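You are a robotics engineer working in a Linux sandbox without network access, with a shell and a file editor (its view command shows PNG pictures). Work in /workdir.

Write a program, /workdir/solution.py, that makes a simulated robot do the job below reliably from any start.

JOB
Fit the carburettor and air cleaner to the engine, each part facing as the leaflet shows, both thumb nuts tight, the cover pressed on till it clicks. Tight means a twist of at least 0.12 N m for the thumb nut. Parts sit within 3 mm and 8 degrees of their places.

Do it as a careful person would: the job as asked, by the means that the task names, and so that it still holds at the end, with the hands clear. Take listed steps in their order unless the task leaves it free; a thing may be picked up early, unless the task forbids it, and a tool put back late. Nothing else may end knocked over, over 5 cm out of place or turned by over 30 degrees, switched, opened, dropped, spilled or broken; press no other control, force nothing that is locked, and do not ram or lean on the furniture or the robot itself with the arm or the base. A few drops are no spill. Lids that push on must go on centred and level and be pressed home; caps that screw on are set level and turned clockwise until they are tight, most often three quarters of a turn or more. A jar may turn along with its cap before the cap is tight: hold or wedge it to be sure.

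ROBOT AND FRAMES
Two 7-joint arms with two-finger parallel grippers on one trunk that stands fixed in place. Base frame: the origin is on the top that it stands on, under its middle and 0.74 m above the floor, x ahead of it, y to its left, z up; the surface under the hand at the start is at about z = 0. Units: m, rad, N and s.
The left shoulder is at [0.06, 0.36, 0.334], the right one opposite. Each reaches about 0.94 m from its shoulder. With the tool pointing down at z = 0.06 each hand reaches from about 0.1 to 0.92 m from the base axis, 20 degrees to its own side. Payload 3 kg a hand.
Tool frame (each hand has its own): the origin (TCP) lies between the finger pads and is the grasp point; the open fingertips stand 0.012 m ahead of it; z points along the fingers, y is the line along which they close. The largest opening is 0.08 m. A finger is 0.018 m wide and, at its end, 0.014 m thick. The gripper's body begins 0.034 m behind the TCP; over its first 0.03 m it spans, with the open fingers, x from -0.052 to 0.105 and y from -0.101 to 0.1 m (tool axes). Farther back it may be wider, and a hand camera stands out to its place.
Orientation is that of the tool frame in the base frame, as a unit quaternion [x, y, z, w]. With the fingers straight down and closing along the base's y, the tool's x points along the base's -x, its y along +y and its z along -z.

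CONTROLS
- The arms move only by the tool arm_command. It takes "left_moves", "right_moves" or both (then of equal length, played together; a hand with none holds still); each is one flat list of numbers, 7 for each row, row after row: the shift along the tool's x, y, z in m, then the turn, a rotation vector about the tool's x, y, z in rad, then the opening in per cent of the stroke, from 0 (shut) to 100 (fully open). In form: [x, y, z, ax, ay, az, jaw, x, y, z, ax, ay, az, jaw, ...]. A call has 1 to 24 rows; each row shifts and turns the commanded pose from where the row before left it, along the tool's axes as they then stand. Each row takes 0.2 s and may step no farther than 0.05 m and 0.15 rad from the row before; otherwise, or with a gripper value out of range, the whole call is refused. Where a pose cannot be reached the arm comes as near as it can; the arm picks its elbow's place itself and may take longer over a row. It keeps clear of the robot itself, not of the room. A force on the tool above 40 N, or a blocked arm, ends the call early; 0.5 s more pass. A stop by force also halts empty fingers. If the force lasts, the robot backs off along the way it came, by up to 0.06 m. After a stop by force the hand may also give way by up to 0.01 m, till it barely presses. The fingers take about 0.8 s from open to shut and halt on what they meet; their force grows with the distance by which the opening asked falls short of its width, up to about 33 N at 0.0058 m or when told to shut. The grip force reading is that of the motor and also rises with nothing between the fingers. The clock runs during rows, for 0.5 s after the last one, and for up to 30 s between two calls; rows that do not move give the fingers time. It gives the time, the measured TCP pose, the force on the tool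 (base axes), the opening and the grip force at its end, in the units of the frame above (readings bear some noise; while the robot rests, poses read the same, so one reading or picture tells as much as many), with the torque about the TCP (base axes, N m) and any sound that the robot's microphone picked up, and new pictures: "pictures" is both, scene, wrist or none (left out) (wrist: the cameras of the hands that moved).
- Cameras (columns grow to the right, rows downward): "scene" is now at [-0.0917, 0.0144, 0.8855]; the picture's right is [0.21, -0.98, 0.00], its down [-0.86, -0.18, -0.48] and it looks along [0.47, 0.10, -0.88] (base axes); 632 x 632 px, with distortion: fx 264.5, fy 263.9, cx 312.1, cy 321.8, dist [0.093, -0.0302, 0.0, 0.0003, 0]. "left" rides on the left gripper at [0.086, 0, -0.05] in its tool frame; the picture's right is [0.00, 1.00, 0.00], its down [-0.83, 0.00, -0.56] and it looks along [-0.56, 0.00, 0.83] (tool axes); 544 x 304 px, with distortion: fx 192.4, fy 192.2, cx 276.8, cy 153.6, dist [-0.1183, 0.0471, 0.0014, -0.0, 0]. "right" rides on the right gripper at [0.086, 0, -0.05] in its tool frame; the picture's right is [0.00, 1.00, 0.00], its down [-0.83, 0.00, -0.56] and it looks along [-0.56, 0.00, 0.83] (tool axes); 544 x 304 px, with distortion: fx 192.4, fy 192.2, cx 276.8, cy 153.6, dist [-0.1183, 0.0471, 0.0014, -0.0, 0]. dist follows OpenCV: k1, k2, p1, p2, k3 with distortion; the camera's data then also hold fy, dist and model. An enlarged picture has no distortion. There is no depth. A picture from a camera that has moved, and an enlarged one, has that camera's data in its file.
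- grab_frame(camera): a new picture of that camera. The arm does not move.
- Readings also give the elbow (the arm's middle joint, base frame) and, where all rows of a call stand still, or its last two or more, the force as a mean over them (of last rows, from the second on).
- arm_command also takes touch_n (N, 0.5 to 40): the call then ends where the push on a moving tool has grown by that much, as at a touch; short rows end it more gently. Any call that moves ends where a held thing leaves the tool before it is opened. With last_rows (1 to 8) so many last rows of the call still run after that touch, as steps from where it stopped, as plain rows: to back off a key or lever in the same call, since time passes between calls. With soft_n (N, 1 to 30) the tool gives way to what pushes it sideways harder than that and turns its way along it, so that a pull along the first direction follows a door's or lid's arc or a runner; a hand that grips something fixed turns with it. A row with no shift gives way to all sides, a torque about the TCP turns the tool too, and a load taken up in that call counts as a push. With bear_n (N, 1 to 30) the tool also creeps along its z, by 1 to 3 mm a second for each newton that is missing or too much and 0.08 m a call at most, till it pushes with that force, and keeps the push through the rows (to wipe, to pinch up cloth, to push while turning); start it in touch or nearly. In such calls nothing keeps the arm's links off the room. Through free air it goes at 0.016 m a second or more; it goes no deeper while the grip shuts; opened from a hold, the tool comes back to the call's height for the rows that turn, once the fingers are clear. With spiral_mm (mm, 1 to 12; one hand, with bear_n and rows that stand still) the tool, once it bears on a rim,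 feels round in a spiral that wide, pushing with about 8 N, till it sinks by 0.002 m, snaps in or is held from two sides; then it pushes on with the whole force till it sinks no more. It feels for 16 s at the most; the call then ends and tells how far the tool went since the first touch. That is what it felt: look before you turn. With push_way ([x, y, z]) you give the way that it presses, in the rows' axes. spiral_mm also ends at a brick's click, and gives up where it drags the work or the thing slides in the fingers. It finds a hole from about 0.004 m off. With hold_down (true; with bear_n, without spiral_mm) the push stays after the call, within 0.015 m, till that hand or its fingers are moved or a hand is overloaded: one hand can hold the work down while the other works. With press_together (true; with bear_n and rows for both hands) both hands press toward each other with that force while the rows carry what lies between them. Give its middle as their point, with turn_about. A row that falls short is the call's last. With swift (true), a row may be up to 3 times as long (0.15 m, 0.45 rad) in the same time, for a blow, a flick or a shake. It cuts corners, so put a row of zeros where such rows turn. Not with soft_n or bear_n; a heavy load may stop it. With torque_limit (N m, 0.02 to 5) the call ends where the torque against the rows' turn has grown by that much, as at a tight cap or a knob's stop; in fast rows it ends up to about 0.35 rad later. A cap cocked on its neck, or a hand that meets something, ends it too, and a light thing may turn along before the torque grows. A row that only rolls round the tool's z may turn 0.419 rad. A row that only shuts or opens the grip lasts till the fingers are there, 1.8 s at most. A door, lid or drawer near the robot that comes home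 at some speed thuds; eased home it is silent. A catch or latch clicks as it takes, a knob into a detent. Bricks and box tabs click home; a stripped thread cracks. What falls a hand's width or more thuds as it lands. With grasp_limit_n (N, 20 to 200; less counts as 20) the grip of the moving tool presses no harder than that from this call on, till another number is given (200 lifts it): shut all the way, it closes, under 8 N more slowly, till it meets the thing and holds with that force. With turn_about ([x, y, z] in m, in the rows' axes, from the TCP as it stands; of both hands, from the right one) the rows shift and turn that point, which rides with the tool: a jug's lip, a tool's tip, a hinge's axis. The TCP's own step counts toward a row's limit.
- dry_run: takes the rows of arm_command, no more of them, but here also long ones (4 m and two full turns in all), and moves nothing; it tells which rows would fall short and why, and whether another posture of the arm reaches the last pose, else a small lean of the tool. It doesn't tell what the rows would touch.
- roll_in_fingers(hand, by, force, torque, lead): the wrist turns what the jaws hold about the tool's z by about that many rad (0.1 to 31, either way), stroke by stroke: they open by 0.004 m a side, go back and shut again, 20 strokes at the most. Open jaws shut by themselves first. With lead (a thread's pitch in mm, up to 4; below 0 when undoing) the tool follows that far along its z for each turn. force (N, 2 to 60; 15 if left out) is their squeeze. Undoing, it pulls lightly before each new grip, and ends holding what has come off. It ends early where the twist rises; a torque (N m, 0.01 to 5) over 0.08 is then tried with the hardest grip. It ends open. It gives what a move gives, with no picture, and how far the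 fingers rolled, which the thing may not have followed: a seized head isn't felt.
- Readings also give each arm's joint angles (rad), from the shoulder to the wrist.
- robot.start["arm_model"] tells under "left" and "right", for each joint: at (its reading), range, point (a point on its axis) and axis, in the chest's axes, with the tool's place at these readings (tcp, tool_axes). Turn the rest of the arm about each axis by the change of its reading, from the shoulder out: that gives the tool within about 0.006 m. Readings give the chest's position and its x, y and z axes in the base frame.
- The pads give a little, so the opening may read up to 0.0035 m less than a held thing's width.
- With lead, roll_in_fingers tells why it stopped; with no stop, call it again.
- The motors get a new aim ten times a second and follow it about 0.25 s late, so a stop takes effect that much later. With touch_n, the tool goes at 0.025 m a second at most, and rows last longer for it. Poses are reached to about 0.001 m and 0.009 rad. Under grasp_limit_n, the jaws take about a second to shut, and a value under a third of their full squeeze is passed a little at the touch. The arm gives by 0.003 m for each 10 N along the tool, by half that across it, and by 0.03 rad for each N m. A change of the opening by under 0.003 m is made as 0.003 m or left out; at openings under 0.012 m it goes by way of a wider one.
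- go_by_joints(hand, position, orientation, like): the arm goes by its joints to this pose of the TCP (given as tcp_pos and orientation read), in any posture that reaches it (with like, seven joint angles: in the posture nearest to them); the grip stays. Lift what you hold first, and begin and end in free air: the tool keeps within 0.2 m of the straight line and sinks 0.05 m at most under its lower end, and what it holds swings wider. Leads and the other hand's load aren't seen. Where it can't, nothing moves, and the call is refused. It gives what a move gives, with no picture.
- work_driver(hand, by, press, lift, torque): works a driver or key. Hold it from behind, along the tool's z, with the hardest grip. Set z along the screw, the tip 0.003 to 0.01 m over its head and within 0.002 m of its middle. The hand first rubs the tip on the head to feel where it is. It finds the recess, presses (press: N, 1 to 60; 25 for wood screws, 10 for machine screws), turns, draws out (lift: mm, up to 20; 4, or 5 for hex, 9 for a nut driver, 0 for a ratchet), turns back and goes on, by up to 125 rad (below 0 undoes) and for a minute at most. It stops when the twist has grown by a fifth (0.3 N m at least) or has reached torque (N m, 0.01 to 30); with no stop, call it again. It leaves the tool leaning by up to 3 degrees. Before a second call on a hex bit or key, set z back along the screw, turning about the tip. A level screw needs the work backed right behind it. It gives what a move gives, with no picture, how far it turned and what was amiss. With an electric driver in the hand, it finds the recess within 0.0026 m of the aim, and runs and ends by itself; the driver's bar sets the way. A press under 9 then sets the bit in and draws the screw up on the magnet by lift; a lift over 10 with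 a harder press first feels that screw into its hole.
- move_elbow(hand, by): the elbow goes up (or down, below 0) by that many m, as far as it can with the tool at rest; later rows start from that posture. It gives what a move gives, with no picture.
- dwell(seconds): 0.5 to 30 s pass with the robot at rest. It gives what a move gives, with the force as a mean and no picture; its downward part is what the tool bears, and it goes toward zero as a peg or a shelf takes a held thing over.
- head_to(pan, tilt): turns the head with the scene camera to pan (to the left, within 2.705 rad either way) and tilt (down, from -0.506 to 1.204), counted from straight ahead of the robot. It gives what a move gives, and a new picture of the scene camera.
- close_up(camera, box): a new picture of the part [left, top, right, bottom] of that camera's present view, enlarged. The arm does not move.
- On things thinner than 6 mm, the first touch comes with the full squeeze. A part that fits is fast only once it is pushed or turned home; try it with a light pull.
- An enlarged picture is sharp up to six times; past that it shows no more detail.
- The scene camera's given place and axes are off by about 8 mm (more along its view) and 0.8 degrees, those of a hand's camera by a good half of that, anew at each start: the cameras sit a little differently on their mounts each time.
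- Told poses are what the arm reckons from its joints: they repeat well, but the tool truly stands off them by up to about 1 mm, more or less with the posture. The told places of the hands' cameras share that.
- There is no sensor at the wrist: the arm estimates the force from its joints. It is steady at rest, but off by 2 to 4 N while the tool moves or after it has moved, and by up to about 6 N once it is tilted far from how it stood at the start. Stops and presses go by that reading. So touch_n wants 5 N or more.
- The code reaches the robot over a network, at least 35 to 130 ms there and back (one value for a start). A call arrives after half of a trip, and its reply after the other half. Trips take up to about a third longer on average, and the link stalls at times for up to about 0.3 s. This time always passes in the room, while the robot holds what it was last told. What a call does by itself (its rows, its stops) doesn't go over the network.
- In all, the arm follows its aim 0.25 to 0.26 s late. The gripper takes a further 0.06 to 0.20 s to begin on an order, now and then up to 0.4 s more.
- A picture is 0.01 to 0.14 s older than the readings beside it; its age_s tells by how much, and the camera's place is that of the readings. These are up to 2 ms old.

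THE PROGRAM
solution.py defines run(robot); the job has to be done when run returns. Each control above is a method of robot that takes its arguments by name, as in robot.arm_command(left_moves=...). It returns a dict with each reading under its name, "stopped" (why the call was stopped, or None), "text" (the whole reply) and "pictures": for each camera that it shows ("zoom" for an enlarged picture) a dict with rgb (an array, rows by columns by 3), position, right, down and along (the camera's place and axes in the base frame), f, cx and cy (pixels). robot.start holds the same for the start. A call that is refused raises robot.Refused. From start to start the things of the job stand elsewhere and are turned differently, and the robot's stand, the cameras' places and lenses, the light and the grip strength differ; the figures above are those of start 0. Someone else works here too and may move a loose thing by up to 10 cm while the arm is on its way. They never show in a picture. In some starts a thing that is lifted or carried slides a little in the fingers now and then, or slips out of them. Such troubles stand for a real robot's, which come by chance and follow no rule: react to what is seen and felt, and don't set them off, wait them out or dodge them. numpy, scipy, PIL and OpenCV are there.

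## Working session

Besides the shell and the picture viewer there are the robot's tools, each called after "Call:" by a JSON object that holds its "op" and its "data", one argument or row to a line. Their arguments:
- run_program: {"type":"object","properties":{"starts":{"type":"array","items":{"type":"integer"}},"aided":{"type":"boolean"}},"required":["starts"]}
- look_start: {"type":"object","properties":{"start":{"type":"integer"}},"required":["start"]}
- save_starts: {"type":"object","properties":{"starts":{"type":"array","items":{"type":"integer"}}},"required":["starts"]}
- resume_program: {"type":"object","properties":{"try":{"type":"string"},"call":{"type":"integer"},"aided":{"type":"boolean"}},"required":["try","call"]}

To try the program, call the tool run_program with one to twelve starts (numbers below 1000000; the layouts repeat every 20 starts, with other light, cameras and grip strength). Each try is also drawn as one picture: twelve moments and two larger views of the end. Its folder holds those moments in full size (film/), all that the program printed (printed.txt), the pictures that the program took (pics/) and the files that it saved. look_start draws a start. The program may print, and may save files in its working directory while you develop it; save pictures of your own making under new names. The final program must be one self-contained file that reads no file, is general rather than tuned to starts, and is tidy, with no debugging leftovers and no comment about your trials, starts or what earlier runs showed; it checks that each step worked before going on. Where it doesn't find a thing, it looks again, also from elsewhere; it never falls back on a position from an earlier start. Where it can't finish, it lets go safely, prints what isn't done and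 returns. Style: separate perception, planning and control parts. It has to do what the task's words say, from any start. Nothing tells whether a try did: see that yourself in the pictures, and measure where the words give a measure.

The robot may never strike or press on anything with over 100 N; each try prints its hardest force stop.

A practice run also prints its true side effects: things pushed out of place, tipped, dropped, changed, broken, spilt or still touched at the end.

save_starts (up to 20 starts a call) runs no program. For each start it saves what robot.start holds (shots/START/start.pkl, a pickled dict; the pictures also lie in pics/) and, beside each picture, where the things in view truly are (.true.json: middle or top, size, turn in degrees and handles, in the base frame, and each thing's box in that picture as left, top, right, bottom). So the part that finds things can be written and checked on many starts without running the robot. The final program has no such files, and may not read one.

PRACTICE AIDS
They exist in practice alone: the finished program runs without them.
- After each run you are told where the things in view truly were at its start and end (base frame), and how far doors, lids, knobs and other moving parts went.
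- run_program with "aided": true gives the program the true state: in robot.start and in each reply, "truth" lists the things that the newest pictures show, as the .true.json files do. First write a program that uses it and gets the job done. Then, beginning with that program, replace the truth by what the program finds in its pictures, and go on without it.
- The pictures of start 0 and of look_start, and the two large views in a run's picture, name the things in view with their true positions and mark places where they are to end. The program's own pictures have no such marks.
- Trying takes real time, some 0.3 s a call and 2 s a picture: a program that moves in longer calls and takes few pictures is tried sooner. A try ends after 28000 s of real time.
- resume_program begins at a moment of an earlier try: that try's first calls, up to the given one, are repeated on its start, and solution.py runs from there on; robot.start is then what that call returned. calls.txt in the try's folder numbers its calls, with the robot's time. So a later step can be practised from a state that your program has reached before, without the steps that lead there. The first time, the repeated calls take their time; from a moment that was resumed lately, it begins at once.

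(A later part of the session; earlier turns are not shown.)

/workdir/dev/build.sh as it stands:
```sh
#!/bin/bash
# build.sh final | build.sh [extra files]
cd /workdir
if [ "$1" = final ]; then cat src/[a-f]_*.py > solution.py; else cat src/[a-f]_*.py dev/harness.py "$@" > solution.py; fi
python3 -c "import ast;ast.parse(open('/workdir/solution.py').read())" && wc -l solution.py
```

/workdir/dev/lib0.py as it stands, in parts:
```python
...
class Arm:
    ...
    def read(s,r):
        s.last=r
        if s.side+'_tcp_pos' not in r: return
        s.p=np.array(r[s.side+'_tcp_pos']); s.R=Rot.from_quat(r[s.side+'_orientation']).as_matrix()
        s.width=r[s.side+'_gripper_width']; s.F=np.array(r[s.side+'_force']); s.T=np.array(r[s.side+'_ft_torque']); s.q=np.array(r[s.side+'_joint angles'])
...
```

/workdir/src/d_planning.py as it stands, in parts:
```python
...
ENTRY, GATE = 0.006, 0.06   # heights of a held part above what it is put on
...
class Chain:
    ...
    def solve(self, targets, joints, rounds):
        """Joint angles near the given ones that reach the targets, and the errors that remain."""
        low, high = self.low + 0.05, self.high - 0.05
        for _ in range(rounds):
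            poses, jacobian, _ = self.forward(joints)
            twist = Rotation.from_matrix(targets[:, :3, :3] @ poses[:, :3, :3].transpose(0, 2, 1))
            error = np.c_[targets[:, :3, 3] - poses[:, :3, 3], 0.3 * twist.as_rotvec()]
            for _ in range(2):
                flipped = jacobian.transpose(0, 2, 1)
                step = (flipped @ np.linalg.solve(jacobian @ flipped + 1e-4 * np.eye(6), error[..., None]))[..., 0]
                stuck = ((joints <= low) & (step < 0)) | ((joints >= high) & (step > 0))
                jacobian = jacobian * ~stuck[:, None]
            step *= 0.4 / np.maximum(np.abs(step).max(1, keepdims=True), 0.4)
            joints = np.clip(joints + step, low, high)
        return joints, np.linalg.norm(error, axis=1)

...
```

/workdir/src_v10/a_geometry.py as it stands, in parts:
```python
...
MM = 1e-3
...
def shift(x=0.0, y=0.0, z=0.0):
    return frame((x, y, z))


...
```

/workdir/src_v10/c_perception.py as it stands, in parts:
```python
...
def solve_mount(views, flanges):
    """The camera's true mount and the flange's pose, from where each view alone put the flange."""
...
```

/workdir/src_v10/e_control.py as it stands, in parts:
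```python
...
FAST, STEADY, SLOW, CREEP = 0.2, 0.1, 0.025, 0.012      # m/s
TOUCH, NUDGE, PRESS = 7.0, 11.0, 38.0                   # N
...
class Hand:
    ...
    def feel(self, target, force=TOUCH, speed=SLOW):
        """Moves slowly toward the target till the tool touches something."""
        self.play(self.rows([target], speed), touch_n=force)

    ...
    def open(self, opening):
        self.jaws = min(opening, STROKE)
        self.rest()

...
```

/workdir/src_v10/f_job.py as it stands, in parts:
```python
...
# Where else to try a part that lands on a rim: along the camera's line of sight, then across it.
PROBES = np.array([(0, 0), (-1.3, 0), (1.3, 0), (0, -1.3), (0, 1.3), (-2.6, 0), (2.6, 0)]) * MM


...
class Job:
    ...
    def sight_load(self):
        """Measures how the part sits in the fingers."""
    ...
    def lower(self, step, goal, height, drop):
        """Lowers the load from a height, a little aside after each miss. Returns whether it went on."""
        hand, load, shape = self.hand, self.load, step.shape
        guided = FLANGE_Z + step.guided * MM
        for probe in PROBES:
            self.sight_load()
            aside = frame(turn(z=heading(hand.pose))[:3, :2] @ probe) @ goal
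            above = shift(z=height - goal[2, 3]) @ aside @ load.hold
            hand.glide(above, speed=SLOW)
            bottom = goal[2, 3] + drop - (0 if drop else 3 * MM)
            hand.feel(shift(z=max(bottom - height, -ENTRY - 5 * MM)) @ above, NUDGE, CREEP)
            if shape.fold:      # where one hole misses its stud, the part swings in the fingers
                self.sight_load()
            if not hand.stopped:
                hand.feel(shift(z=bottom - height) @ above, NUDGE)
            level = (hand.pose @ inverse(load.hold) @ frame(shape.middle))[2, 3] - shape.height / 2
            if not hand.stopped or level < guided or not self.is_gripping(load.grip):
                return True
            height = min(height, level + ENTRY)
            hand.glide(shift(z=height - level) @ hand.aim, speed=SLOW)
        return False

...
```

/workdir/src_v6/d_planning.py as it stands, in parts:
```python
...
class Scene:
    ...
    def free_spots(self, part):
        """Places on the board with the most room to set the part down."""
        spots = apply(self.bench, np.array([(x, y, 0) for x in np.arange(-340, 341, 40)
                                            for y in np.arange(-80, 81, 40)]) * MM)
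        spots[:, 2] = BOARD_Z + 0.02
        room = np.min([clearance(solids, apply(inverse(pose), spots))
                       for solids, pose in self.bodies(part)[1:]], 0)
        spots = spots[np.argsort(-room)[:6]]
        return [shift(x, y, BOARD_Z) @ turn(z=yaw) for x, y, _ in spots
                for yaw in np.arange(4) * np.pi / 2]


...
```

```bash
cd /workdir && python3 - <<'EOF'
import re
p='src/f_job.py'; s=open(p).read()
old='''            hand.feel(shift(z=max(bottom - height, -ENTRY - 5 * MM)) @ above, NUDGE, CREEP)
            if shape.fold:      # where one hole misses its stud, the part swings in the fingers
                self.sight_load()
            if not hand.stopped:
                hand.feel(shift(z=bottom - height) @ above, NUDGE)
'''
new='''            for depth in FIRST_DEPTHS[:2 if shape.height < 2 * MM else 1]:
                hand.feel(shift(z=max(bottom - height, -ENTRY - depth)) @ above, NUDGE, CREEP)
                if shape.fold:      # where one hole misses its stud, the part swings in the fingers
                    self.sight_load()
                if hand.stopped:
                    break
            else:
                hand.feel(shift(z=bottom - height) @ above, NUDGE)
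'''
assert old in s
s=s.replace(old,new)
old='''PROBES = np.array([(0, 0), (-1.3, 0), (1.3, 0), (0, -1.3), (0, 1.3), (-2.6, 0), (2.6, 0)]) * MM
'''
new=old+'''# How far a part goes on before it is looked at; a sheet gives too easily to be felt, and is looked at twice.
FIRST_DEPTHS = (5 * MM, 11 * MM)
'''
assert old in s
s=s.replace(old,new)
open(p,'w').write(s)
p='src/c_perception.py'; s=open(p).read()
old='''    for _ in range(2):
        mount, flange = solve_mount(views, flanges)'''
assert old in s
s=s.replace(old,old.replace('range(2)','range(4)'))
open(p,'w').write(s)
EOF
cat src/d_planning.py | sed -n 1,396p
```

```text
# =============================================================================
# Planning
# =============================================================================

SIDES = {'left': 1, 'right': -1}
CRUISE = 0.30               # height at which the tool travels
HOVER, NEAR = 0.08, 0.025   # the stops on the way down to a grasp
ENTRY, GATE = 0.006, 0.06   # heights of a held part above what it is put on
# Balls that cover a forearm: their share of the way to the elbow and their offset along the wrist's pivot.
FOREARM = [(share, aside) for share in (0, 0.25, 0.5) for aside in (-0.06, 0, 0.06)]
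FOREARM_RADIUS = 0.075
COLUMN, OTHER_COLUMN = 96, 112      # how far a hand keeps from the axis of its own arm and of the other, mm
MAST = ([prism(0, 120, 35), prism(120, 900, 25, at=(-30, 0))], np.eye(4))       # the head's foot and post


class Chain:
    """The kinematics of one arm."""

    def __init__(self, start, side):
        model = start['arm_model'][side]
        chest = frame(start['chest position'], np.array(start['chest axes']).T)
        axes = np.array(model['axis']) @ chest[:3, :3].T
        self.axes = axes / np.linalg.norm(axes, axis=1, keepdims=True)
        self.points = apply(chest, np.array(model['point']))
        self.rest = np.array(model['at'])
        self.low, self.high = np.array(model['range']).T
        self.tool = chest @ frame(model['tcp'], np.array(model['tool_axes']).T)
        self.shoulder = self.points[0]
        self.roll_sense = np.sign(self.axes[6] @ self.tool[:3, 2])

    def forward(self, joints):
        """Tool poses, Jacobians and points inside the forearm for rows of joint angles."""
        pose, points, axes = np.tile(np.eye(4), (len(joints), 1, 1)), [], []
        for point, axis, angles in zip(self.points, self.axes, (joints - self.rest).T):
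            points.append(pose[:, :3, :3] @ point + pose[:, :3, 3])
            axes.append(pose[:, :3, :3] @ axis)
            cross = np.zeros((4, 4))
            cross[:3] = np.c_[np.cross(np.eye(3), axis), np.cross(point, axis)]
            angles = angles[:, None, None]
            pose = pose @ (np.eye(4) + np.sin(angles) * cross + (1 - np.cos(angles)) * (cross @ cross))
        pose, points, axes = pose @ self.tool, np.stack(points, 1), np.stack(axes, 1)
        jacobian = np.concatenate([np.cross(axes, pose[:, None, :3, 3] - points), 0.3 * axes], 2)
        wrist, elbow, pivot = points[:, 5], points[:, 3], axes[:, 5]
        forearm = [wrist + share * (elbow - wrist) + aside * pivot for share, aside in FOREARM]
        return pose, jacobian.transpose(0, 2, 1), np.stack(forearm, 1)

    def solve(self, targets, joints, rounds):
        """Joint angles near the given ones that reach the targets, and the errors that remain."""
        low, high = self.low + 0.05, self.high - 0.05
        for _ in range(rounds):
            poses, jacobian, _ = self.forward(joints)
            twist = Rotation.from_matrix(targets[:, :3, :3] @ poses[:, :3, :3].transpose(0, 2, 1))
            error = np.c_[targets[:, :3, 3] - poses[:, :3, 3], 0.3 * twist.as_rotvec()]
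            for _ in range(2):
                flipped = jacobian.transpose(0, 2, 1)
                step = (flipped @ np.linalg.solve(jacobian @ flipped + 1e-4 * np.eye(6), error[..., None]))[..., 0]
                stuck = ((joints <= low) & (step < 0)) | ((joints >= high) & (step > 0))
                jacobian = jacobian * ~stuck[:, None]
            step *= 0.4 / np.maximum(np.abs(step).max(1, keepdims=True), 0.4)
            joints = np.clip(joints + step, low, high)
        return joints, np.linalg.norm(error, axis=1)

    def strain(self, joints, bodies):
        """How awkward postures are: near the joints' stops, with elbow or wrist turned out, or
        with the forearm near one of the bodies."""
        room = np.minimum(joints - self.low, self.high - joints)
        forearm = self.forward(joints)[2]
        gap = np.min([clearance(solids, apply(inverse(pose), forearm)) for solids, pose in bodies], (0, 2))
        return (np.exp(-room / 0.15).sum(1) + 0.15 * joints[:, 2] ** 2 + 0.15 * joints[:, 4] ** 2
                + 0.03 * (joints[:, 6] - (self.low[6] + self.high[6]) / 2) ** 2
                + np.where(gap > FOREARM_RADIUS, 0, np.inf))

    def follow(self, routes, bodies, wrists=(0.0,)):
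        """For routes of poses (n, stops, 4, 4): the strain of following each, infinite where
        the arm cannot, and its joint angles at the last stop."""
        reach = routes[:, 0, :2, 3] - self.shoulder[:2]
        bearing = np.arctan2(reach[:, 1], reach[:, 0]) * self.axes[0, 2]
        seeds = np.array([(0, 0.1, 0, 2.4, wrist, 0.6 if wrist == 0 else 0, roll)
                          for wrist in wrists for roll in (-2.6, -0.8, 1.0)])
        joints = np.tile(seeds, (len(routes), 1))
        joints[:, 0] = np.repeat(bearing, len(seeds))
        strain = np.zeros(len(joints))
        for k, targets in enumerate(np.repeat(routes, len(seeds), 0).transpose(1, 0, 2, 3)):
            alive = np.isfinite(strain)
            if alive.any():
                joints[alive], error = self.solve(targets[alive], joints[alive], 8 if k else 22)
                strain[alive] = np.where(error < 0.5 * MM,
                                         np.maximum(strain[alive], self.strain(joints[alive], bodies)), np.inf)
        best = strain.reshape(len(routes), -1).argmin(1) + np.arange(len(routes)) * len(seeds)
        return strain[best], joints[best]

    def posture(self, pose):
        """Joint angles for a pose in free air, or None."""
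        strain, joints = self.follow(pose[None, None], [(BENCH, shift(z=FLANGE_Z))])
        return joints[0] if np.isfinite(strain[0]) else None


@dataclass(eq=False)
class Part:
    """One piece of the kit."""
    shape: Shape
    pose: np.ndarray = None         # None while it is not known where the part is
    step: Step = None               # set once it is on the engine
    layings: int = 0                # how often it has been laid out afresh
    misses: list = field(default_factory=list)      # grasps that have failed since it was last held

    @property
    def body(self):
        return self.shape.solids, self.pose

    @property
    def middle(self):
        return apply(self.pose, self.shape.middle[None])[0]


class Scene:
    """What is known of the bench."""

    def __init__(self):
        self.engine = self.bench = None
        self.parts = [Part(step.shape) for step in LEAFLET]

    def stack(self, without=None):
        """The parts that are on the engine."""
        return [part for part in self.parts if part.step and part is not without]

    def loose(self, without=None):
        """The parts that have been seen lying about."""
        return [part for part in self.parts
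                if part.pose is not None and not part.step and part is not without]

    def neighbours(self, part):
        """The loose parts that stand high and near enough to be in the way of taking this one."""
        gaps = {other: np.linalg.norm(other.middle - part.middle) - other.shape.radius
                for other in self.loose(part) if other.shape.height > 10 * MM}
        return sorted((other for other in gaps if gaps[other] < part.shape.radius + 0.04), key=gaps.get)

    def move_engine(self, engine):
        for part in self.stack():
            part.pose = engine @ inverse(self.engine) @ part.pose
        self.engine = engine

    def top(self, without=None):
        """The height of the engine with what is on it."""
        return max([self.engine[2, 3] + STUD_HEIGHT * MM]
                   + [part.pose[2, 3] + part.shape.height for part in self.stack(without)])

    def bodies(self, without=None):
        """All that the hand could touch, as solids with their pose: bench, fittings, lectern, engine, parts."""
        return [(BENCH, self.bench), (RAILS + PEGS, self.bench), (LECTERN, self.bench @ LECTERN_PLACE),
                (ENGINE_BODY, self.engine), *(part.body for part in self.stack(without) + self.loose(without))]

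    def assembly(self, without=None):
        return assembly(tuple(part.step for part in self.stack(without)))

    def seat(self, step):
        """Where the step's part belongs."""
        return self.engine @ step.seat

    def free_spots(self, part):
        """Places on the board with the most room to set the part down, turned anew for each laying."""
        spots = apply(self.bench, np.array([(x, y, 0) for x in np.arange(-340, 341, 40)
                                            for y in np.arange(-80, 41, 40)]) * MM)
        spots[:, 2] = BOARD_Z + 0.02
        room = np.min([clearance(solids, apply(inverse(pose), spots))
                       for solids, pose in self.bodies(part)[1:]], 0)
        spots = [spots[k] for k in np.argsort(-room)[:6] if room[k] >= min(part.shape.radius + 5 * MM, room.max())]
        return [shift(x, y, BOARD_Z) @ turn(z=yaw * DEG) for x, y, _ in spots
                for yaw in np.arange(0, 360, 90) + 35 * part.layings]


def least_clearance(bodies, points, enough=0.02):
    """The least distance of the points from the bodies, as far as it is under enough."""
    for solids, pose in bodies:
        local = apply(inverse(pose), points)
        for solid in solids:
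            high, radius, half_x, half_y, at_x, at_y = solid[1:7]
            close = local[(local[:, 2] < high + enough) & (np.abs(local[:, 0] - at_x) < half_x + radius + enough)
                          & (np.abs(local[:, 1] - at_y) < half_y + radius + enough)]
            if len(close):
                enough = min(enough, clearance([solid], close).min())
            if enough < 0:
                return enough
    return enough


@dataclass
class Errand:
    """Somewhere to bring a part."""
    goals: Callable         # gives the poses of the part that will do for a hold
    drop: float             # how far above a goal the hand may let go
    grips: list
    pitches: tuple          # of the hand on the part, degrees


@dataclass
class Fetch:
    """A way to pick a part up."""
    side: str
    grip: Grip
    ideal: np.ndarray       # the tool's pose in the part's frame, if nothing is in the way
    hold: np.ndarray        # and raised clear of what is
    gate: np.ndarray        # where the way down begins
    joints: np.ndarray      # the arm's posture there
    cost: float


@dataclass
class Delivery:
    """A way to bring a held part to a goal."""
    goal: np.ndarray        # the part's pose
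    drop: float             # how far above the goal the hand has to let go
    gate: np.ndarray
    joints: np.ndarray
    cost: float


class Planner:
    """Chooses arms, grips, routes and viewpoints for the scene as it stands."""

    def __init__(self, start, scene):
        self.scene = scene
        self.chains = {side: Chain(start, side) for side in SIDES}

    def columns(self, side=None):
        """The columns of the arms and the mast, as far as a hand has to keep off them."""
        return [([prism(-340, 100, COLUMN if side in (None, other) else OTHER_COLUMN)], frame(chain.shoulder))
                for other, chain in self.chains.items()] + [MAST]

    def outward(self, pose):
        """The level direction from the nearest column to the pose."""
        reach = min((pose[:2, 3] - chain.shoulder[:2] for chain in self.chains.values()), key=np.linalg.norm)
        return reach / np.linalg.norm(reach)

    def haunts(self, shape, view, on_top):
        """The likeliest places in the view for a missing part: on the bench, or on top of other things."""
        scene = self.scene
        things, fixtures = scene.bodies()[3:], scene.bodies()[2:3] + self.columns()
        if not on_top:
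            return [spot for spot in likely_spots(view, shape, BOARD_Z)
                    if least_clearance(things + fixtures, spot[None]) > 3 * MM][:4]
        levels = (0.025, FLANGE_Z - 8 * MM, max([FLANGE_Z] + [part.middle[2] for part in scene.stack()]))
        return [spot for level in levels for spot in [spot for spot in likely_spots(view, shape, level)
                if least_clearance(things, spot[None], 1.0) < shape.height / 2 + 0.015][:2]]

    def to_engine(self, step):
        """The errand that brings a step's part to its seat."""
        shape = step.shape
        goals = [self.scene.seat(step) @ twin for twin in twins(shape)]
        return Errand(lambda hold: goals, (step.guided - step.level) * MM,
                      [grip for grip in shape.grips if not grip.spare], shape.pitches)

    def to_board(self, part):
        """The errands that lay a part on a free spot, the most useful first."""
        shape, spots = part.shape, self.scene.free_spots(part)

        def goals(lean, hold):
            axis = np.r_[hold[:2, 1], 0] if abs(hold[2, 1]) < 0.5 else hold[:3, 0]
            turns = [turn(*axis * angle * DEG) for angle in {lean, -lean}]
            return [spot @ shift(z=-apply(turned, shape.hull)[:, 2].min()) @ turned
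                    for spot in spots for turned in turns]

        return [Errand(partial(goals, lean), (3 if lean or shape is NUT else 8) * MM, shape.grips,
                       np.arange(-180, 180, 7.5)) for lean in shape.layings]

    def holds(self, part, errand):
        """Every grip of the part in which the hand comes from above, with its cost."""
        shape = part.shape
        for twin, grip, pitch in product(twins(shape, 12), errand.grips, errand.pitches):
            centred = not any(grip.point[:2]) and shape.fold != 1 and not grip.roll
            if abs(pitch) > grip.swing:
                continue
            # Fingers that stand pitched on a top meet the part with their lower corners alone.
            corner = 8 * MM * np.clip(pitch / 15, -1, 1) * grip.bottoms
            for angle in [grip.angle] if centred else [grip.angle, grip.angle + 180]:
                hold = (twin @ frame(np.array(grip.point) * MM) @ turn(x=grip.roll * DEG)
                        @ pointing_down(angle * DEG, pitch * DEG) @ shift(corner, 0, grip.bite * MM - FINGERTIP))
                tool = part.pose @ hold
                lean = 180 - tilt(tool) / DEG
                if lean > 53 or abs(tool[2, 1]) > 0.6:
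                    continue
                slant = abs(pitch) if abs(pitch) < 45 and not grip.roll else lean
                misses = sum(is_near(tool, miss, 0.015, 14 * DEG) for miss in part.misses)
                if misses < 2:
                    yield grip, hold, grip.cost + (slant / 40) ** 2 + slant / 100 + abs(tool[2, 1]) + misses

    def clear_hold(self, part, grip, ideal):
        """The hold, raised as little as lets the hand close on the part alone, and its cost; or None."""
        others, points = self.scene.bodies(part) + self.columns(), hand_points(grip.opening)
        for lift in np.arange(0, grip.rise + 0.1, 1.5) * MM:
            grasp = shift(z=lift) @ part.pose @ ideal
            room = least_clearance(others, apply(grasp, points), 8 * MM)
            if (room > 0.8 * MM and least_clearance([part.body], apply(grasp, points), MM) > 0.4 * MM
                    and least_clearance(others, apply(grasp, hand_points(grip.width * MM)), MM) >= 0):
                return inverse(part.pose) @ grasp, 60 * (8 * MM - room) + 100 * lift
        return None

    def way_up(self, side, grasp):
        """The poses from a grasp up to the height of travel, away from the arms' columns."""
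        hover = grasp @ shift(z=-HOVER)
        spot = hover[:2, 3]
        for other, chain in self.chains.items():
            reach = spot - chain.shoulder[:2]
            spot = chain.shoulder[:2] + reach * max(1, (0.33 if other == side else 0.28) / np.linalg.norm(reach))
        gate = frame((*spot, max(CRUISE, hover[2, 3])), grasp[:3, :3])
        return [grasp, grasp @ shift(z=-NEAR), hover, between(hover, gate, 0.33), between(hover, gate, 0.67), gate]

    def fetches(self, part, errand):
        """The ways to pick the part up, the best first."""
        bodies = self.scene.bodies(part)
        clear = [(grip, ideal, found[0], cost + found[1]) for grip, ideal, cost in self.holds(part, errand)
                 if (found := self.clear_hold(part, grip, ideal))]
        for wrists in ((0.0,), (2.5, -2.5)) if clear else ():
            fetches = []
            for side, chain in self.chains.items():
                routes = np.array([self.way_up(side, part.pose @ hold) for _, _, hold, _ in clear])
                far = abs(part.pose[1, 3] - chain.shoulder[1])
                strains, angles = chain.follow(routes, bodies, wrists)
                for (*way, cost), route, strain, joints in zip(clear, routes, strains, angles):
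                    if np.isfinite(strain):
                        fetches.append((Fetch(side, *way, route[-1], joints, cost + strain + 2.5 * far), route))
            for fetch, route in sorted(fetches, key=lambda entry: entry[0].cost):
                points = hand_points(fetch.grip.opening)
                others = bodies + self.columns(fetch.side)
                if all(least_clearance(others, apply(pose, points), margin) >= margin
                       for pose, margin in zip(route, np.array([0.5, 2, 10, 15, 15, 15]) * MM)):
                    yield fetch

    def lookout(self, part, hold, goal):
        """A pose above the goal from which the camera sees past the held part to what is there."""
        top, radius = self.scene.top(part), self.scene.assembly(part).radius
        tool = shift(z=top + GATE - goal[2, 3]) @ goal @ hold
        eye = (tool @ CAMERA_MOUNT)[:3, 3]
        back = np.r_[tool[:2, 0] / np.linalg.norm(tool[:2, 0]), 0]
        # The picture's edge runs along the tool's z; between it and the part's shadow the view is free.
        sight = np.vstack([tool[:3, 2], apply(tool @ inverse(hold), part.shape.hull) - eye])
        reach = (eye + sight * ((top - eye[2]) / np.minimum(sight[:, 2:], -0.02)) - goal[:3, 3]) @ back
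        edge, shadow = reach[0], reach[1:].max()
        return frame(-back * np.clip(shadow + min(radius, (edge - shadow) / 2), 0, 0.1)) @ tool

    def delivery(self, side, part, grip, hold, errand):
        """The best way to run the errand with the part held like this; or None."""
        goals = [goal for goal in errand.goals(hold) if tilt(goal @ hold) > 120 * DEG]
        if not goals:
            return None
        bodies = self.scene.bodies(part)
        tools = [goal @ hold for goal in goals]
        gates = [self.lookout(part, hold, goal) for goal in goals]
        strains, joints = self.chains[side].follow(np.array(
            [(tool, between(tool, gate, 0.5), gate) for tool, gate in zip(tools, gates)]), bodies)
        points = np.vstack([hand_points(grip.width * MM)[::2], hand_points(grip.release)])
        best = None
        for k in np.argsort(strains):
            if strains[k] >= (best.cost if best else np.inf):
                break
            drop = 0.0
            while drop <= errand.drop:
                room = least_clearance(bodies + self.columns(side), apply(shift(z=drop) @ tools[k], points), MM)
                if room >= 0.7 * MM:
                    break
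                drop += max(MM - room, MM)
            cost = strains[k] + 15 * drop
            if drop <= errand.drop and (best is None or cost < best.cost):
                best = Delivery(goals[k], drop, gates[k], joints[k], cost)
        return best

    def transfers(self, part, errand):
        """The fetches after which the errand can be run, good ones first."""
        found = []
        for fetch in self.fetches(part, errand):
            while found and (len(found) > 3 or found[0][0] <= fetch.cost):
                yield found.pop(0)[1]
            delivery = self.delivery(fetch.side, part, fetch.grip, fetch.hold, errand)
            if delivery:
                found.append((fetch.cost + delivery.cost, fetch))
                found.sort(key=lambda entry: entry[0])
        yield from (fetch for _, fetch in found)

    def push(self, side, part):
        """The way to set the shut fingers on a seated part, with the tool's pose as its goal; or None."""
        grip = replace(part.shape.grips[0], width=0, margin=0)
        hold = shift(y=grip.point[1] * MM) @ pointing_down() @ shift(z=-FINGERTIP)
        way = self.delivery(side, Part(part.shape), grip, hold, replace(self.to_engine(part.step), drop=0.07))
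        return way and replace(way, goal=shift(z=way.drop) @ way.goal @ hold)

    def viewpoint(self, side, target, distance, yaw=0.0, pitch=0.35, angle=25 * DEG):
        """A tool pose whose camera sees the target at this distance and angle from the fingers.

        The yaw counts from the direction in which the arm reaches out.
        """
        reach = target[:2] - self.chains[side].shoulder[:2]
        turned = pointing_down(np.arctan2(reach[1], reach[0]) + yaw, pitch)
        sight = CAMERA_MOUNT[:3, 3] + distance * np.array([-np.sin(angle), 0, np.cos(angle)])
        return frame(target - turned[:3, :3] @ sight) @ turned
```

```bash
cd /workdir && cp -r src src_v11 && dev/build.sh final && cp solution.py solution_final_v11.bak && grep -c truth solution.py; awk 'length>116' solution.py | wc -l
```

```text
1925 solution.py
0
0
```

Call:
{"op": "run_program", "data": {
  "starts": [183,184,185,186,187,188,189,190,191,192,193,194]
}}

```text
start 183: the program ran to its end; ended at 574 s after 421 calls; force stops 0; side effects: none; picture: runs/042_start183/film.png
truly, at the start (base frame, m): intake gasket middle [0.29, 0.225, 0.02], turned -90.0 degrees; insulator block middle [0.195, 0.28, 0.013], turned -2.0 degrees; baffle plate middle [0.299, 0.415, 0.031], turned -90.0 degrees; intake gasket middle [0.37, 0.225, 0.02], turned -90.0 degrees; new carburettor middle [0.421, 0.385, 0.027], turned 103.0 degrees; filter base middle [0.437, -0.145, 0.017], turned -90.0 degrees; pleated element middle [0.466, -0.354, 0.026], turned 103.0 degrees; pre-filter sleeve middle [0.288, -0.14, 0.025], turned -90.0 degrees; thumb nut middle [0.262, 0.11, 0.019], turned -90.0 degrees; thumb nut middle [0.201, -0.115, 0.009], turned -100.0 degrees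; filter cover middle [0.295, -0.314, 0.038], turned -165.0 degrees; intake leaflet middle [0.646, 0.049, 0.133], turned -89.0 degrees; short engine middle [0.375, 0.055, 0.09], turned -90.0 degrees; intake kit board middle [0.375, 0.05, 0.01], turned -90.0 degrees
truly, at the end (base frame, m): intake gasket middle [0.376, 0.05, 0.118], turned -90.0 degrees; baffle plate middle [0.375, 0.05, 0.128], turned -90.0 degrees; intake gasket middle [0.375, 0.05, 0.099], turned -90.0 degrees; new carburettor middle [0.369, 0.052, 0.136], turned -90.0 degrees; filter base middle [0.376, 0.05, 0.16], turned -90.0 degrees; pleated element middle [0.376, 0.049, 0.173], turned 143.0 degrees; pre-filter sleeve middle [0.376, 0.049, 0.172], turned -134.0 degrees; filter cover middle [0.376, 0.05, 0.185], turned -75.0 degrees; short engine middle [0.375, 0.055, 0.09], turned -90.0 degrees; intake kit board middle [0.375, 0.05, 0.01], turned -90.0 degrees; intake leaflet middle [0.646, 0.049, 0.133], turned -89.0 degrees; towel middle [0.338, 0.604, 0.022], its own corners [[0.307, 0.686, 0.003], [0.23, 0.609, 0.008], [0.449, 0.548, 0.003], [0.395, 0.674, 0.021]], 25% lying open
insulator block: the insulator block had to be laid out afresh
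The carburettor and the air cleaner are fitted.

start 184: the program ran to its end; ended at 694 s after 448 calls; force stops 1, the hardest at 43 N; side effects: none; picture: runs/042_start184/film.png
truly, at the start (base frame, m): intake gasket middle [0.29, 0.125, 0.02], turned -90.0 degrees; insulator block middle [0.22, 0.259, 0.016], turned -110.0 degrees; baffle plate middle [0.299, 0.315, 0.031], turned -90.0 degrees; intake gasket middle [0.37, 0.125, 0.02], turned -90.0 degrees; new carburettor middle [0.441, 0.238, 0.027], turned 149.0 degrees; filter base middle [0.437, -0.245, 0.017], turned -90.0 degrees; pleated element middle [0.471, -0.375, 0.026], turned 74.0 degrees; pre-filter sleeve middle [0.288, -0.24, 0.025], turned -90.0 degrees; thumb nut middle [0.33, 0.256, 0.019], turned 81.0 degrees; thumb nut middle [0.174, -0.205, 0.009], turned -173.0 degrees; filter cover middle [0.259, -0.398, 0.038], turned -136.0 degrees; intake leaflet middle [0.643, -0.029, 0.133], turned -91.0 degrees; short engine middle [0.375, -0.045, 0.09], turned -90.0 degrees; intake kit board middle [0.375, -0.05, 0.01], turned -90.0 degrees
truly, at the end (base frame, m): new carburettor middle [0.369, -0.048, 0.136], turned -90.0 degrees; filter base middle [0.375, -0.051, 0.16], turned -90.0 degrees; pleated element middle [0.376, -0.051, 0.173], turned 118.0 degrees; filter cover middle [0.375, -0.051, 0.185], turned -92.0 degrees; short engine middle [0.375, -0.045, 0.09], turned -90.0 degrees; intake kit board middle [0.375, -0.05, 0.01], turned -90.0 degrees; intake leaflet middle [0.643, -0.029, 0.133], turned -91.0 degrees; towel middle [0.338, 0.504, 0.022], its own corners [[0.307, 0.586, 0.003], [0.23, 0.509, 0.008], [0.449, 0.448, 0.003], [0.395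, 0.574, 0.021]], 25% lying open
insulator block: the insulator block had to be laid out afresh
The carburettor and the air cleaner are fitted.

start 185: the program ran to its end; ended at 542 s after 405 calls; force stops 1, the hardest at 49 N; side effects: none; picture: runs/042_start185/film.png
truly, at the start (base frame, m): intake gasket middle [0.29, 0.075, 0.02], turned -90.0 degrees; insulator block middle [0.22, 0.06, 0.017], turned -25.0 degrees; baffle plate middle [0.299, 0.265, 0.031], turned -90.0 degrees; intake gasket middle [0.37, 0.075, 0.02], turned -90.0 degrees; new carburettor middle [0.38, 0.163, 0.027], turned 158.0 degrees; filter base middle [0.437, -0.295, 0.017], turned -90.0 degrees; pleated element middle [0.5, -0.462, 0.026], turned -45.0 degrees; pre-filter sleeve middle [0.288, -0.29, 0.025], turned -90.0 degrees; thumb nut middle [0.256, -0.016, 0.019], turned 81.0 degrees; thumb nut middle [0.207, -0.146, 0.009], turned -154.0 degrees; filter cover middle [0.255, -0.476, 0.036], turned 25.0 degrees; intake leaflet middle [0.644, -0.018, 0.133], turned -90.0 degrees; short engine middle [0.375, -0.095, 0.09], turned -90.0 degrees; intake kit board middle [0.375, -0.1, 0.01], turned -90.0 degrees
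truly, at the end (base frame, m): filter base middle [0.375, -0.1, 0.16], turned -91.0 degrees; filter cover middle [0.375, -0.1, 0.185], turned 117.0 degrees; short engine middle [0.375, -0.095, 0.09], turned -90.0 degrees; intake kit board middle [0.375, -0.1, 0.01], turned -90.0 degrees; intake leaflet middle [0.644, -0.018, 0.133], turned -90.0 degrees; towel middle [0.338, 0.454, 0.022], its own corners [[0.307, 0.536, 0.003], [0.23, 0.459, 0.008], [0.449, 0.398, 0.003], [0.395, 0.524, 0.021]], 25% lying open
The carburettor and the air cleaner are fitted.

start 186: the program ran to its end; ended at 575 s after 433 calls; force stops 1, the hardest at 44 N; side effects: none; picture: runs/042_start186/film.png
truly, at the start (base frame, m): intake gasket middle [0.29, 0.225, 0.02], turned -90.0 degrees; insulator block middle [0.168, 0.203, 0.008], turned 176.0 degrees; baffle plate middle [0.299, 0.415, 0.031], turned -90.0 degrees; intake gasket middle [0.37, 0.225, 0.02], turned -90.0 degrees; new carburettor middle [0.46, 0.392, 0.027], turned -107.0 degrees; filter base middle [0.437, -0.145, 0.017], turned -90.0 degrees; pleated element middle [0.503, -0.282, 0.026], turned 12.0 degrees; pre-filter sleeve middle [0.288, -0.14, 0.025], turned -90.0 degrees; thumb nut middle [0.442, 0.271, 0.019], turned 10.0 degrees; thumb nut middle [0.18, 0.026, 0.009], turned 162.0 degrees; filter cover middle [0.27, -0.319, 0.038], turned -19.0 degrees; intake leaflet middle [0.652, 0.042, 0.133], turned -89.0 degrees; short engine middle [0.375, 0.055, 0.09], turned -90.0 degrees
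truly, at the end (base frame, m): intake gasket middle [0.376, 0.05, 0.118], turned -90.0 degrees; baffle plate middle [0.374, 0.05, 0.128], turned -90.0 degrees; intake gasket middle [0.375, 0.051, 0.099], turned -90.0 degrees; new carburettor middle [0.369, 0.053, 0.136], turned -90.0 degrees; filter base middle [0.376, 0.05, 0.16], turned -90.0 degrees; pleated element middle [0.376, 0.05, 0.173], turned 55.0 degrees; pre-filter sleeve middle [0.376, 0.05, 0.172], turned -91.0 degrees; thumb nut middle [0.375, 0.072, 0.165], turned -51.0 degrees; filter cover middle [0.376, 0.05, 0.185], turned 71.0 degrees; short engine middle [0.375, 0.055, 0.09], turned -90.0 degrees; intake kit board middle [0.375, 0.05, 0.01], turned -90.0 degrees; intake leaflet middle [0.652, 0.042, 0.133], turned -89.0 degrees; towel middle [0.338, 0.604, 0.022], its own corners [[0.307, 0.686, 0.003], [0.23, 0.609, 0.008], [0.449, 0.548, 0.003], [0.395, 0.674, 0.021]], 25% lying open
baffle plate: stopped in row 6 (left hand): the held thing left the tool
baffle plate: it lies otherwise than it seemed
The carburettor and the air cleaner are fitted.

start 187: the program ran to its end; ended at 566 s after 398 calls; force stops 1, the hardest at 44 N; side effects: none; picture: runs/042_start187/film.png
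truly, at the start (base frame, m): intake gasket middle [0.29, 0.125, 0.02], turned -90.0 degrees; insulator block middle [0.21, 0.156, 0.014], turned 140.0 degrees; baffle plate middle [0.299, 0.315, 0.031], turned -90.0 degrees; intake gasket middle [0.37, 0.125, 0.02], turned -90.0 degrees; new carburettor middle [0.395, 0.346, 0.027], turned 25.0 degrees; filter base middle [0.437, -0.245, 0.017], turned -90.0 degrees; pleated element middle [0.489, -0.398, 0.026], turned 141.0 degrees; pre-filter sleeve middle [0.288, -0.24, 0.025], turned -90.0 degrees; thumb nut middle [0.33, 0.222, 0.019], turned -81.0 degrees; thumb nut middle [0.26, -0.151, 0.019], turned 40.0 degrees; filter cover middle [0.299, -0.407, 0.038], turned 83.0 degrees; intake leaflet middle [0.646, -0.044, 0.133], turned -88.0 degrees; short engine middle [0.375, -0.045, 0.09], turned -90.0 degrees; intake kit board middle [0.375, -0.05, 0.01], turned -90.0 degrees
truly, at the end (base frame, m): intake gasket middle [0.375, -0.05, 0.099], turned -90.0 degrees; new carburettor middle [0.369, -0.047, 0.136], turned -90.0 degrees; filter base middle [0.376, -0.05, 0.16], turned -90.0 degrees; pleated element middle [0.376, -0.051, 0.173], turned -176.0 degrees; filter cover middle [0.376, -0.05, 0.185], turned 175.0 degrees; short engine middle [0.375, -0.045, 0.09], turned -90.0 degrees; intake kit board middle [0.375, -0.05, 0.01], turned -90.0 degrees; intake leaflet middle [0.646, -0.044, 0.133], turned -88.0 degrees; towel middle [0.338, 0.504, 0.022], its own corners [[0.307, 0.586, 0.003], [0.23, 0.509, 0.008], [0.449, 0.448, 0.003], [0.395, 0.574, 0.021]], 25% lying open
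The carburettor and the air cleaner are fitted.

start 188: the program ran to its end; ended at 589 s after 421 calls; force stops 0; side effects: none; picture: runs/042_start188/film.png
truly, at the start (base frame, m): intake gasket middle [0.29, 0.225, 0.02], turned -90.0 degrees; insulator block middle [0.212, 0.394, 0.015], turned 47.0 degrees; baffle plate middle [0.299, 0.415, 0.031], turned -90.0 degrees; intake gasket middle [0.37, 0.225, 0.02], turned -90.0 degrees; new carburettor middle [0.475, 0.379, 0.027], turned 83.0 degrees; filter base middle [0.437, -0.145, 0.017], turned -90.0 degrees; pleated element middle [0.509, -0.349, 0.024], turned 54.0 degrees; pre-filter sleeve middle [0.288, -0.14, 0.025], turned -90.0 degrees; thumb nut middle [0.41, 0.362, 0.019], turned -158.0 degrees; thumb nut middle [0.208, 0.064, 0.009], turned 29.0 degrees; filter cover middle [0.257, -0.322, 0.037], turned 150.0 degrees; intake leaflet middle [0.641, 0.075, 0.133], turned -91.0 degrees; towel middle [0.338, 0.604, 0.022], its own corners [[0.307, 0.686, 0.003], [0.23, 0.609, 0.008], [0.449, 0.548, 0.003], [0.395, 0.674, 0.021]], 25% lying open; short engine middle [0.375, 0.055, 0.09], turned -90.0 degrees
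truly, at the end (base frame, m): intake gasket middle [0.375, 0.049, 0.099], turned -90.0 degrees; baffle plate middle [0.375, 0.05, 0.128], turned -90.0 degrees; intake gasket middle [0.375, 0.051, 0.118], turned -90.0 degrees; new carburettor middle [0.369, 0.052, 0.136], turned -90.0 degrees; filter base middle [0.376, 0.05, 0.16], turned -90.0 degrees; pleated element middle [0.376, 0.05, 0.173], turned 55.0 degrees; pre-filter sleeve middle [0.376, 0.05, 0.172], turned -133.0 degrees; thumb nut middle [0.375, 0.072, 0.165], turned 156.0 degrees; filter cover middle [0.376, 0.05, 0.185], turned -168.0 degrees; short engine middle [0.375, 0.055, 0.09], turned -90.0 degrees; intake kit board middle [0.375, 0.05, 0.01], turned -90.0 degrees; intake leaflet middle [0.641, 0.075, 0.133], turned -91.0 degrees; towel middle [0.338, 0.604, 0.022], its own corners [[0.307, 0.686, 0.003], [0.23, 0.609, 0.008], [0.449, 0.548, 0.003], [0.395, 0.674, 0.021]], 25% lying open
insulator block: stopped in row 5 (left hand): the held thing left the tool
The carburettor and the air cleaner are fitted.

start 189: the program ran to its end; ended at 606 s after 419 calls; force stops 1, the hardest at 41 N; side effects: none; picture: runs/042_start189/film.png
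truly, at the start (base frame, m): intake gasket middle [0.29, 0.225, 0.02], turned -90.0 degrees; insulator block middle [0.214, 0.257, 0.015], turned -21.0 degrees; baffle plate middle [0.299, 0.415, 0.031], turned -90.0 degrees; intake gasket middle [0.37, 0.225, 0.02], turned -90.0 degrees; new carburettor middle [0.48, 0.317, 0.027], turned 7.0 degrees; filter base middle [0.437, -0.145, 0.017], turned -90.0 degrees; pleated element middle [0.521, -0.345, 0.023], turned -138.0 degrees; pre-filter sleeve middle [0.288, -0.14, 0.025], turned -90.0 degrees; thumb nut middle [0.234, 0.151, 0.019], turned -140.0 degrees; thumb nut middle [0.205, 0.017, 0.009], turned 17.0 degrees; filter cover middle [0.236, -0.322, 0.036], turned -93.0 degrees; intake leaflet middle [0.648, 0.045, 0.133], turned -90.0 degrees; short engine middle [0.375, 0.055, 0.09], turned -90.0 degrees; intake kit board middle [0.375, 0.05, 0.01], turned -90.0 degrees
truly, at the end (base frame, m): baffle plate middle [0.374, 0.05, 0.128], turned -90.0 degrees; intake gasket middle [0.375, 0.05, 0.099], turned 90.0 degrees; new carburettor middle [0.369, 0.052, 0.136], turned -90.0 degrees; filter base middle [0.375, 0.051, 0.16], turned -90.0 degrees; pleated element middle [0.375, 0.051, 0.173], turned 0.0 degrees; pre-filter sleeve middle [0.375, 0.051, 0.172], turned -92.0 degrees; filter cover middle [0.375, 0.051, 0.185], turned -2.0 degrees; short engine middle [0.375, 0.055, 0.09], turned -90.0 degrees; intake kit board middle [0.375, 0.05, 0.01], turned -90.0 degrees; intake leaflet middle [0.648, 0.045, 0.133], turned -90.0 degrees; towel middle [0.338, 0.604, 0.022], its own corners [[0.307, 0.686, 0.003], [0.23, 0.609, 0.008], [0.449, 0.548, 0.003], [0.395, 0.674, 0.021]], 25% lying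 open
The carburettor and the air cleaner are fitted.

start 190: the program ran to its end; ended at 732 s after 554 calls; force stops 1, the hardest at 44 N; side effects: none; picture: runs/042_start190/film.png
truly, at the start (base frame, m): intake gasket middle [0.29, 0.325, 0.02], turned -90.0 degrees; baffle plate middle [0.299, 0.515, 0.031], turned -90.0 degrees; intake gasket middle [0.37, 0.325, 0.02], turned -90.0 degrees; new carburettor middle [0.444, 0.398, 0.027], turned 71.0 degrees; filter base middle [0.457, -0.045, 0.017], turned 1.0 degrees; pleated element middle [0.457, -0.217, 0.026], turned -147.0 degrees; pre-filter sleeve middle [0.288, -0.04, 0.025], turned -90.0 degrees; thumb nut middle [0.272, 0.252, 0.019], turned -76.0 degrees; thumb nut middle [0.27, 0.16, 0.019], turned -115.0 degrees; filter cover middle [0.195, -0.211, 0.034], turned 136.0 degrees; towel middle [0.338, 0.704, 0.022], its own corners [[0.307, 0.786, 0.003], [0.23, 0.709, 0.008], [0.449, 0.648, 0.003], [0.395, 0.774, 0.021]], 25% lying open; short engine middle [0.375, 0.155, 0.09], turned -90.0 degrees; intake leaflet middle [0.645, 0.227, 0.133], turned -90.0 degrees; intake kit board middle [0.375, 0.15, 0.01], turned -90.0 degrees
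truly, at the end (base frame, m): intake gasket middle [0.375, 0.15, 0.118], turned -90.0 degrees; baffle plate middle [0.374, 0.15, 0.128], turned -91.0 degrees; intake gasket middle [0.375, 0.15, 0.099], turned 90.0 degrees; new carburettor middle [0.369, 0.152, 0.136], turned -90.0 degrees; filter base middle [0.376, 0.15, 0.16], turned 90.0 degrees; pre-filter sleeve middle [0.377, 0.15, 0.172], turned -89.0 degrees; filter cover middle [0.376, 0.15, 0.185], turned 93.0 degrees; short engine middle [0.375, 0.155, 0.09], turned -90.0 degrees; intake kit board middle [0.375, 0.15, 0.01], turned -90.0 degrees; intake leaflet middle [0.645, 0.227, 0.133], turned -90.0 degrees
baffle plate: stopped in row 6 (left hand): the held thing left the tool
thumb nut: stopped in row 5 (right hand): the held thing left the tool
thumb nut: the thumb nut had to be laid out afresh
filter element: stopped in row 5 (right hand): the held thing left the tool
filter element: it is not in the fingers as it should be
filter element: it is not in the fingers as it should be
filter element: it needs a fresh grip
filter cover: stopped in row 3 (left hand): the held thing left the tool
The carburettor and the air cleaner are fitted.

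start 191: the program ran to its end; ended at 532 s after 398 calls; force stops 1, the hardest at 43 N; side effects: none; picture: runs/042_start191/film.png
truly, at the start (base frame, m): intake gasket middle [0.29, 0.225, 0.02], turned -90.0 degrees; insulator block middle [0.207, 0.229, 0.014], turned -132.0 degrees; baffle plate middle [0.299, 0.415, 0.031], turned -90.0 degrees; intake gasket middle [0.37, 0.225, 0.02], turned -90.0 degrees; new carburettor middle [0.427, 0.33, 0.027], turned -124.0 degrees; filter base middle [0.437, -0.145, 0.017], turned -90.0 degrees; pleated element middle [0.505, -0.339, 0.025], turned -142.0 degrees; pre-filter sleeve middle [0.288, -0.14, 0.025], turned -90.0 degrees; thumb nut middle [0.318, 0.314, 0.019], turned 118.0 degrees; thumb nut middle [0.175, -0.044, 0.009], turned -179.0 degrees; filter cover middle [0.301, -0.329, 0.038], turned -102.0 degrees; intake leaflet middle [0.648, 0.04, 0.133], turned -91.0 degrees; towel middle [0.338, 0.604, 0.022], its own corners [[0.307, 0.686, 0.003], [0.23, 0.609, 0.008], [0.449, 0.548, 0.003], [0.395, 0.674, 0.021]], 25% lying open
truly, at the end (base frame, m): intake gasket middle [0.375, 0.051, 0.099], turned -90.0 degrees; new carburettor middle [0.369, 0.052, 0.136], turned -90.0 degrees; filter base middle [0.375, 0.051, 0.16], turned -90.0 degrees; filter cover middle [0.375, 0.051, 0.185], turned -11.0 degrees; short engine middle [0.375, 0.055, 0.09], turned -90.0 degrees; intake kit board middle [0.375, 0.05, 0.01], turned -90.0 degrees; intake leaflet middle [0.648, 0.04, 0.133], turned -91.0 degrees; towel middle [0.338, 0.604, 0.022], its own corners [[0.307, 0.686, 0.003], [0.23, 0.609, 0.008], [0.449, 0.548, 0.003], [0.395, 0.674, 0.021]], 25% lying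 open
The carburettor and the air cleaner are fitted.

start 192: the program ran to its end; ended at 576 s after 403 calls; force stops 1, the hardest at 46 N; side effects: none; picture: runs/042_start192/film.png
truly, at the start (base frame, m): intake gasket middle [0.29, 0.225, 0.02], turned -90.0 degrees; insulator block middle [0.172, 0.187, 0.008], turned -110.0 degrees; baffle plate middle [0.299, 0.415, 0.031], turned -90.0 degrees; intake gasket middle [0.37, 0.225, 0.02], turned -90.0 degrees; new carburettor middle [0.407, 0.397, 0.027], turned 162.0 degrees; filter base middle [0.437, -0.145, 0.017], turned -90.0 degrees; pleated element middle [0.438, -0.319, 0.026], turned 22.0 degrees; pre-filter sleeve middle [0.288, -0.14, 0.025], turned -90.0 degrees; thumb nut middle [0.375, 0.338, 0.019], turned -75.0 degrees; thumb nut middle [0.182, -0.015, 0.009], turned 108.0 degrees; filter cover middle [0.268, -0.282, 0.038], turned 12.0 degrees; intake leaflet middle [0.645, 0.085, 0.133], turned -92.0 degrees; short engine middle [0.375, 0.055, 0.09], turned -90.0 degrees; intake kit board middle [0.375, 0.05, 0.01], turned -90.0 degrees; towel middle [0.338, 0.604, 0.022], its own corners [[0.307, 0.686, 0.003], [0.23, 0.609, 0.008], [0.449, 0.548, 0.003], [0.395, 0.674, 0.021]], 25% lying open
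truly, at the end (base frame, m): intake gasket middle [0.375, 0.05, 0.099], turned -90.0 degrees; baffle plate middle [0.374, 0.05, 0.128], turned -90.0 degrees; intake gasket middle [0.375, 0.05, 0.118], turned -90.0 degrees; new carburettor middle [0.369, 0.052, 0.136], turned -90.0 degrees; filter base middle [0.375, 0.049, 0.16], turned -90.0 degrees; pre-filter sleeve middle [0.375, 0.049, 0.172], turned -90.0 degrees; thumb nut middle [0.375, 0.072, 0.165], turned -167.0 degrees; filter cover middle [0.375, 0.049, 0.185], turned 58.0 degrees; short engine middle [0.375, 0.055, 0.09], turned -90.0 degrees; intake kit board middle [0.375, 0.05, 0.01], turned -90.0 degrees; intake leaflet middle [0.645, 0.085, 0.133], turned -92.0 degrees
The carburettor and the air cleaner are fitted.

start 193: the program ran to its end; ended at 604 s after 431 calls; force stops 1, the hardest at 45 N; side effects: none; picture: runs/042_start193/film.png
truly, at the start (base frame, m): intake gasket middle [0.29, 0.225, 0.02], turned -90.0 degrees; insulator block middle [0.209, 0.316, 0.014], turned -43.0 degrees; baffle plate middle [0.299, 0.415, 0.031], turned -90.0 degrees; intake gasket middle [0.37, 0.225, 0.02], turned -90.0 degrees; new carburettor middle [0.427, 0.361, 0.027], turned -44.0 degrees; filter base middle [0.437, -0.145, 0.017], turned -90.0 degrees; pleated element middle [0.469, -0.331, 0.026], turned -60.0 degrees; pre-filter sleeve middle [0.278, -0.132, 0.025], turned 16.0 degrees; thumb nut middle [0.247, 0.145, 0.019], turned -126.0 degrees; thumb nut middle [0.236, 0.041, 0.019], turned -146.0 degrees; filter cover middle [0.268, -0.366, 0.035], turned 31.0 degrees; intake leaflet middle [0.647, 0.017, 0.133], turned -90.0 degrees; short engine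 middle [0.375, 0.055, 0.09], turned -90.0 degrees; towel middle [0.338, 0.604, 0.022], its own corners [[0.307, 0.686, 0.003], [0.23, 0.609, 0.008], [0.449, 0.548, 0.003], [0.395, 0.674, 0.021]], 25% lying open; intake kit board middle [0.375, 0.05, 0.01], turned -90.0 degrees
truly, at the end (base frame, m): intake gasket middle [0.376, 0.05, 0.099], turned -90.0 degrees; new carburettor middle [0.369, 0.052, 0.136], turned -90.0 degrees; filter base middle [0.376, 0.05, 0.16], turned -90.0 degrees; filter cover middle [0.376, 0.05, 0.185], turned 123.0 degrees; short engine middle [0.375, 0.055, 0.09], turned -90.0 degrees; intake kit board middle [0.375, 0.05, 0.01], turned -90.0 degrees; intake leaflet middle [0.647, 0.017, 0.133], turned -90.0 degrees; towel middle [0.338, 0.604, 0.022], its own corners [[0.307, 0.686, 0.003], [0.23, 0.609, 0.008], [0.449, 0.548, 0.003], [0.395, 0.674, 0.021]], 25% lying open
insulator block: the insulator block had to be laid out afresh
The carburettor and the air cleaner are fitted.

start 194: the program ran to its end; ended at 647 s after 430 calls; force stops 1, the hardest at 44 N; side effects: none; picture: runs/042_start194/film.png
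truly, at the start (base frame, m): intake gasket middle [0.29, 0.225, 0.02], turned -90.0 degrees; insulator block middle [0.214, 0.399, 0.014], turned -78.0 degrees; baffle plate middle [0.299, 0.415, 0.031], turned -90.0 degrees; intake gasket middle [0.37, 0.225, 0.02], turned -90.0 degrees; new carburettor middle [0.475, 0.357, 0.027], turned -40.0 degrees; filter base middle [0.437, -0.145, 0.017], turned -90.0 degrees; pleated element middle [0.521, -0.294, 0.026], turned 57.0 degrees; pre-filter sleeve middle [0.288, -0.14, 0.025], turned -90.0 degrees; thumb nut middle [0.253, 0.131, 0.019], turned 75.0 degrees; thumb nut middle [0.167, -0.121, 0.009], turned 9.0 degrees; filter cover middle [0.293, -0.377, 0.036], turned -16.0 degrees; intake leaflet middle [0.64, 0.069, 0.133], turned -89.0 degrees; short engine middle [0.375, 0.055, 0.09], turned -90.0 degrees; intake kit board middle [0.375, 0.05, 0.01], turned -90.0 degrees
truly, at the end (base frame, m): intake gasket middle [0.375, 0.05, 0.118], turned -90.0 degrees; new carburettor middle [0.369, 0.052, 0.136], turned -90.0 degrees; filter base middle [0.376, 0.05, 0.16], turned -90.0 degrees; pleated element middle [0.376, 0.05, 0.173], turned 98.0 degrees; filter cover middle [0.376, 0.05, 0.185], turned 71.0 degrees; short engine middle [0.375, 0.055, 0.09], turned -90.0 degrees; intake kit board middle [0.375, 0.05, 0.01], turned -90.0 degrees; intake leaflet middle [0.64, 0.069, 0.133], turned -89.0 degrees; towel middle [0.338, 0.604, 0.022], its own corners [[0.307, 0.686, 0.003], [0.23, 0.609, 0.008], [0.449, 0.548, 0.003], [0.395, 0.674, 0.021]], 25% lying open
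insulator block: the insulator block had to be laid out afresh
The carburettor and the air cleaner are fitted.
```

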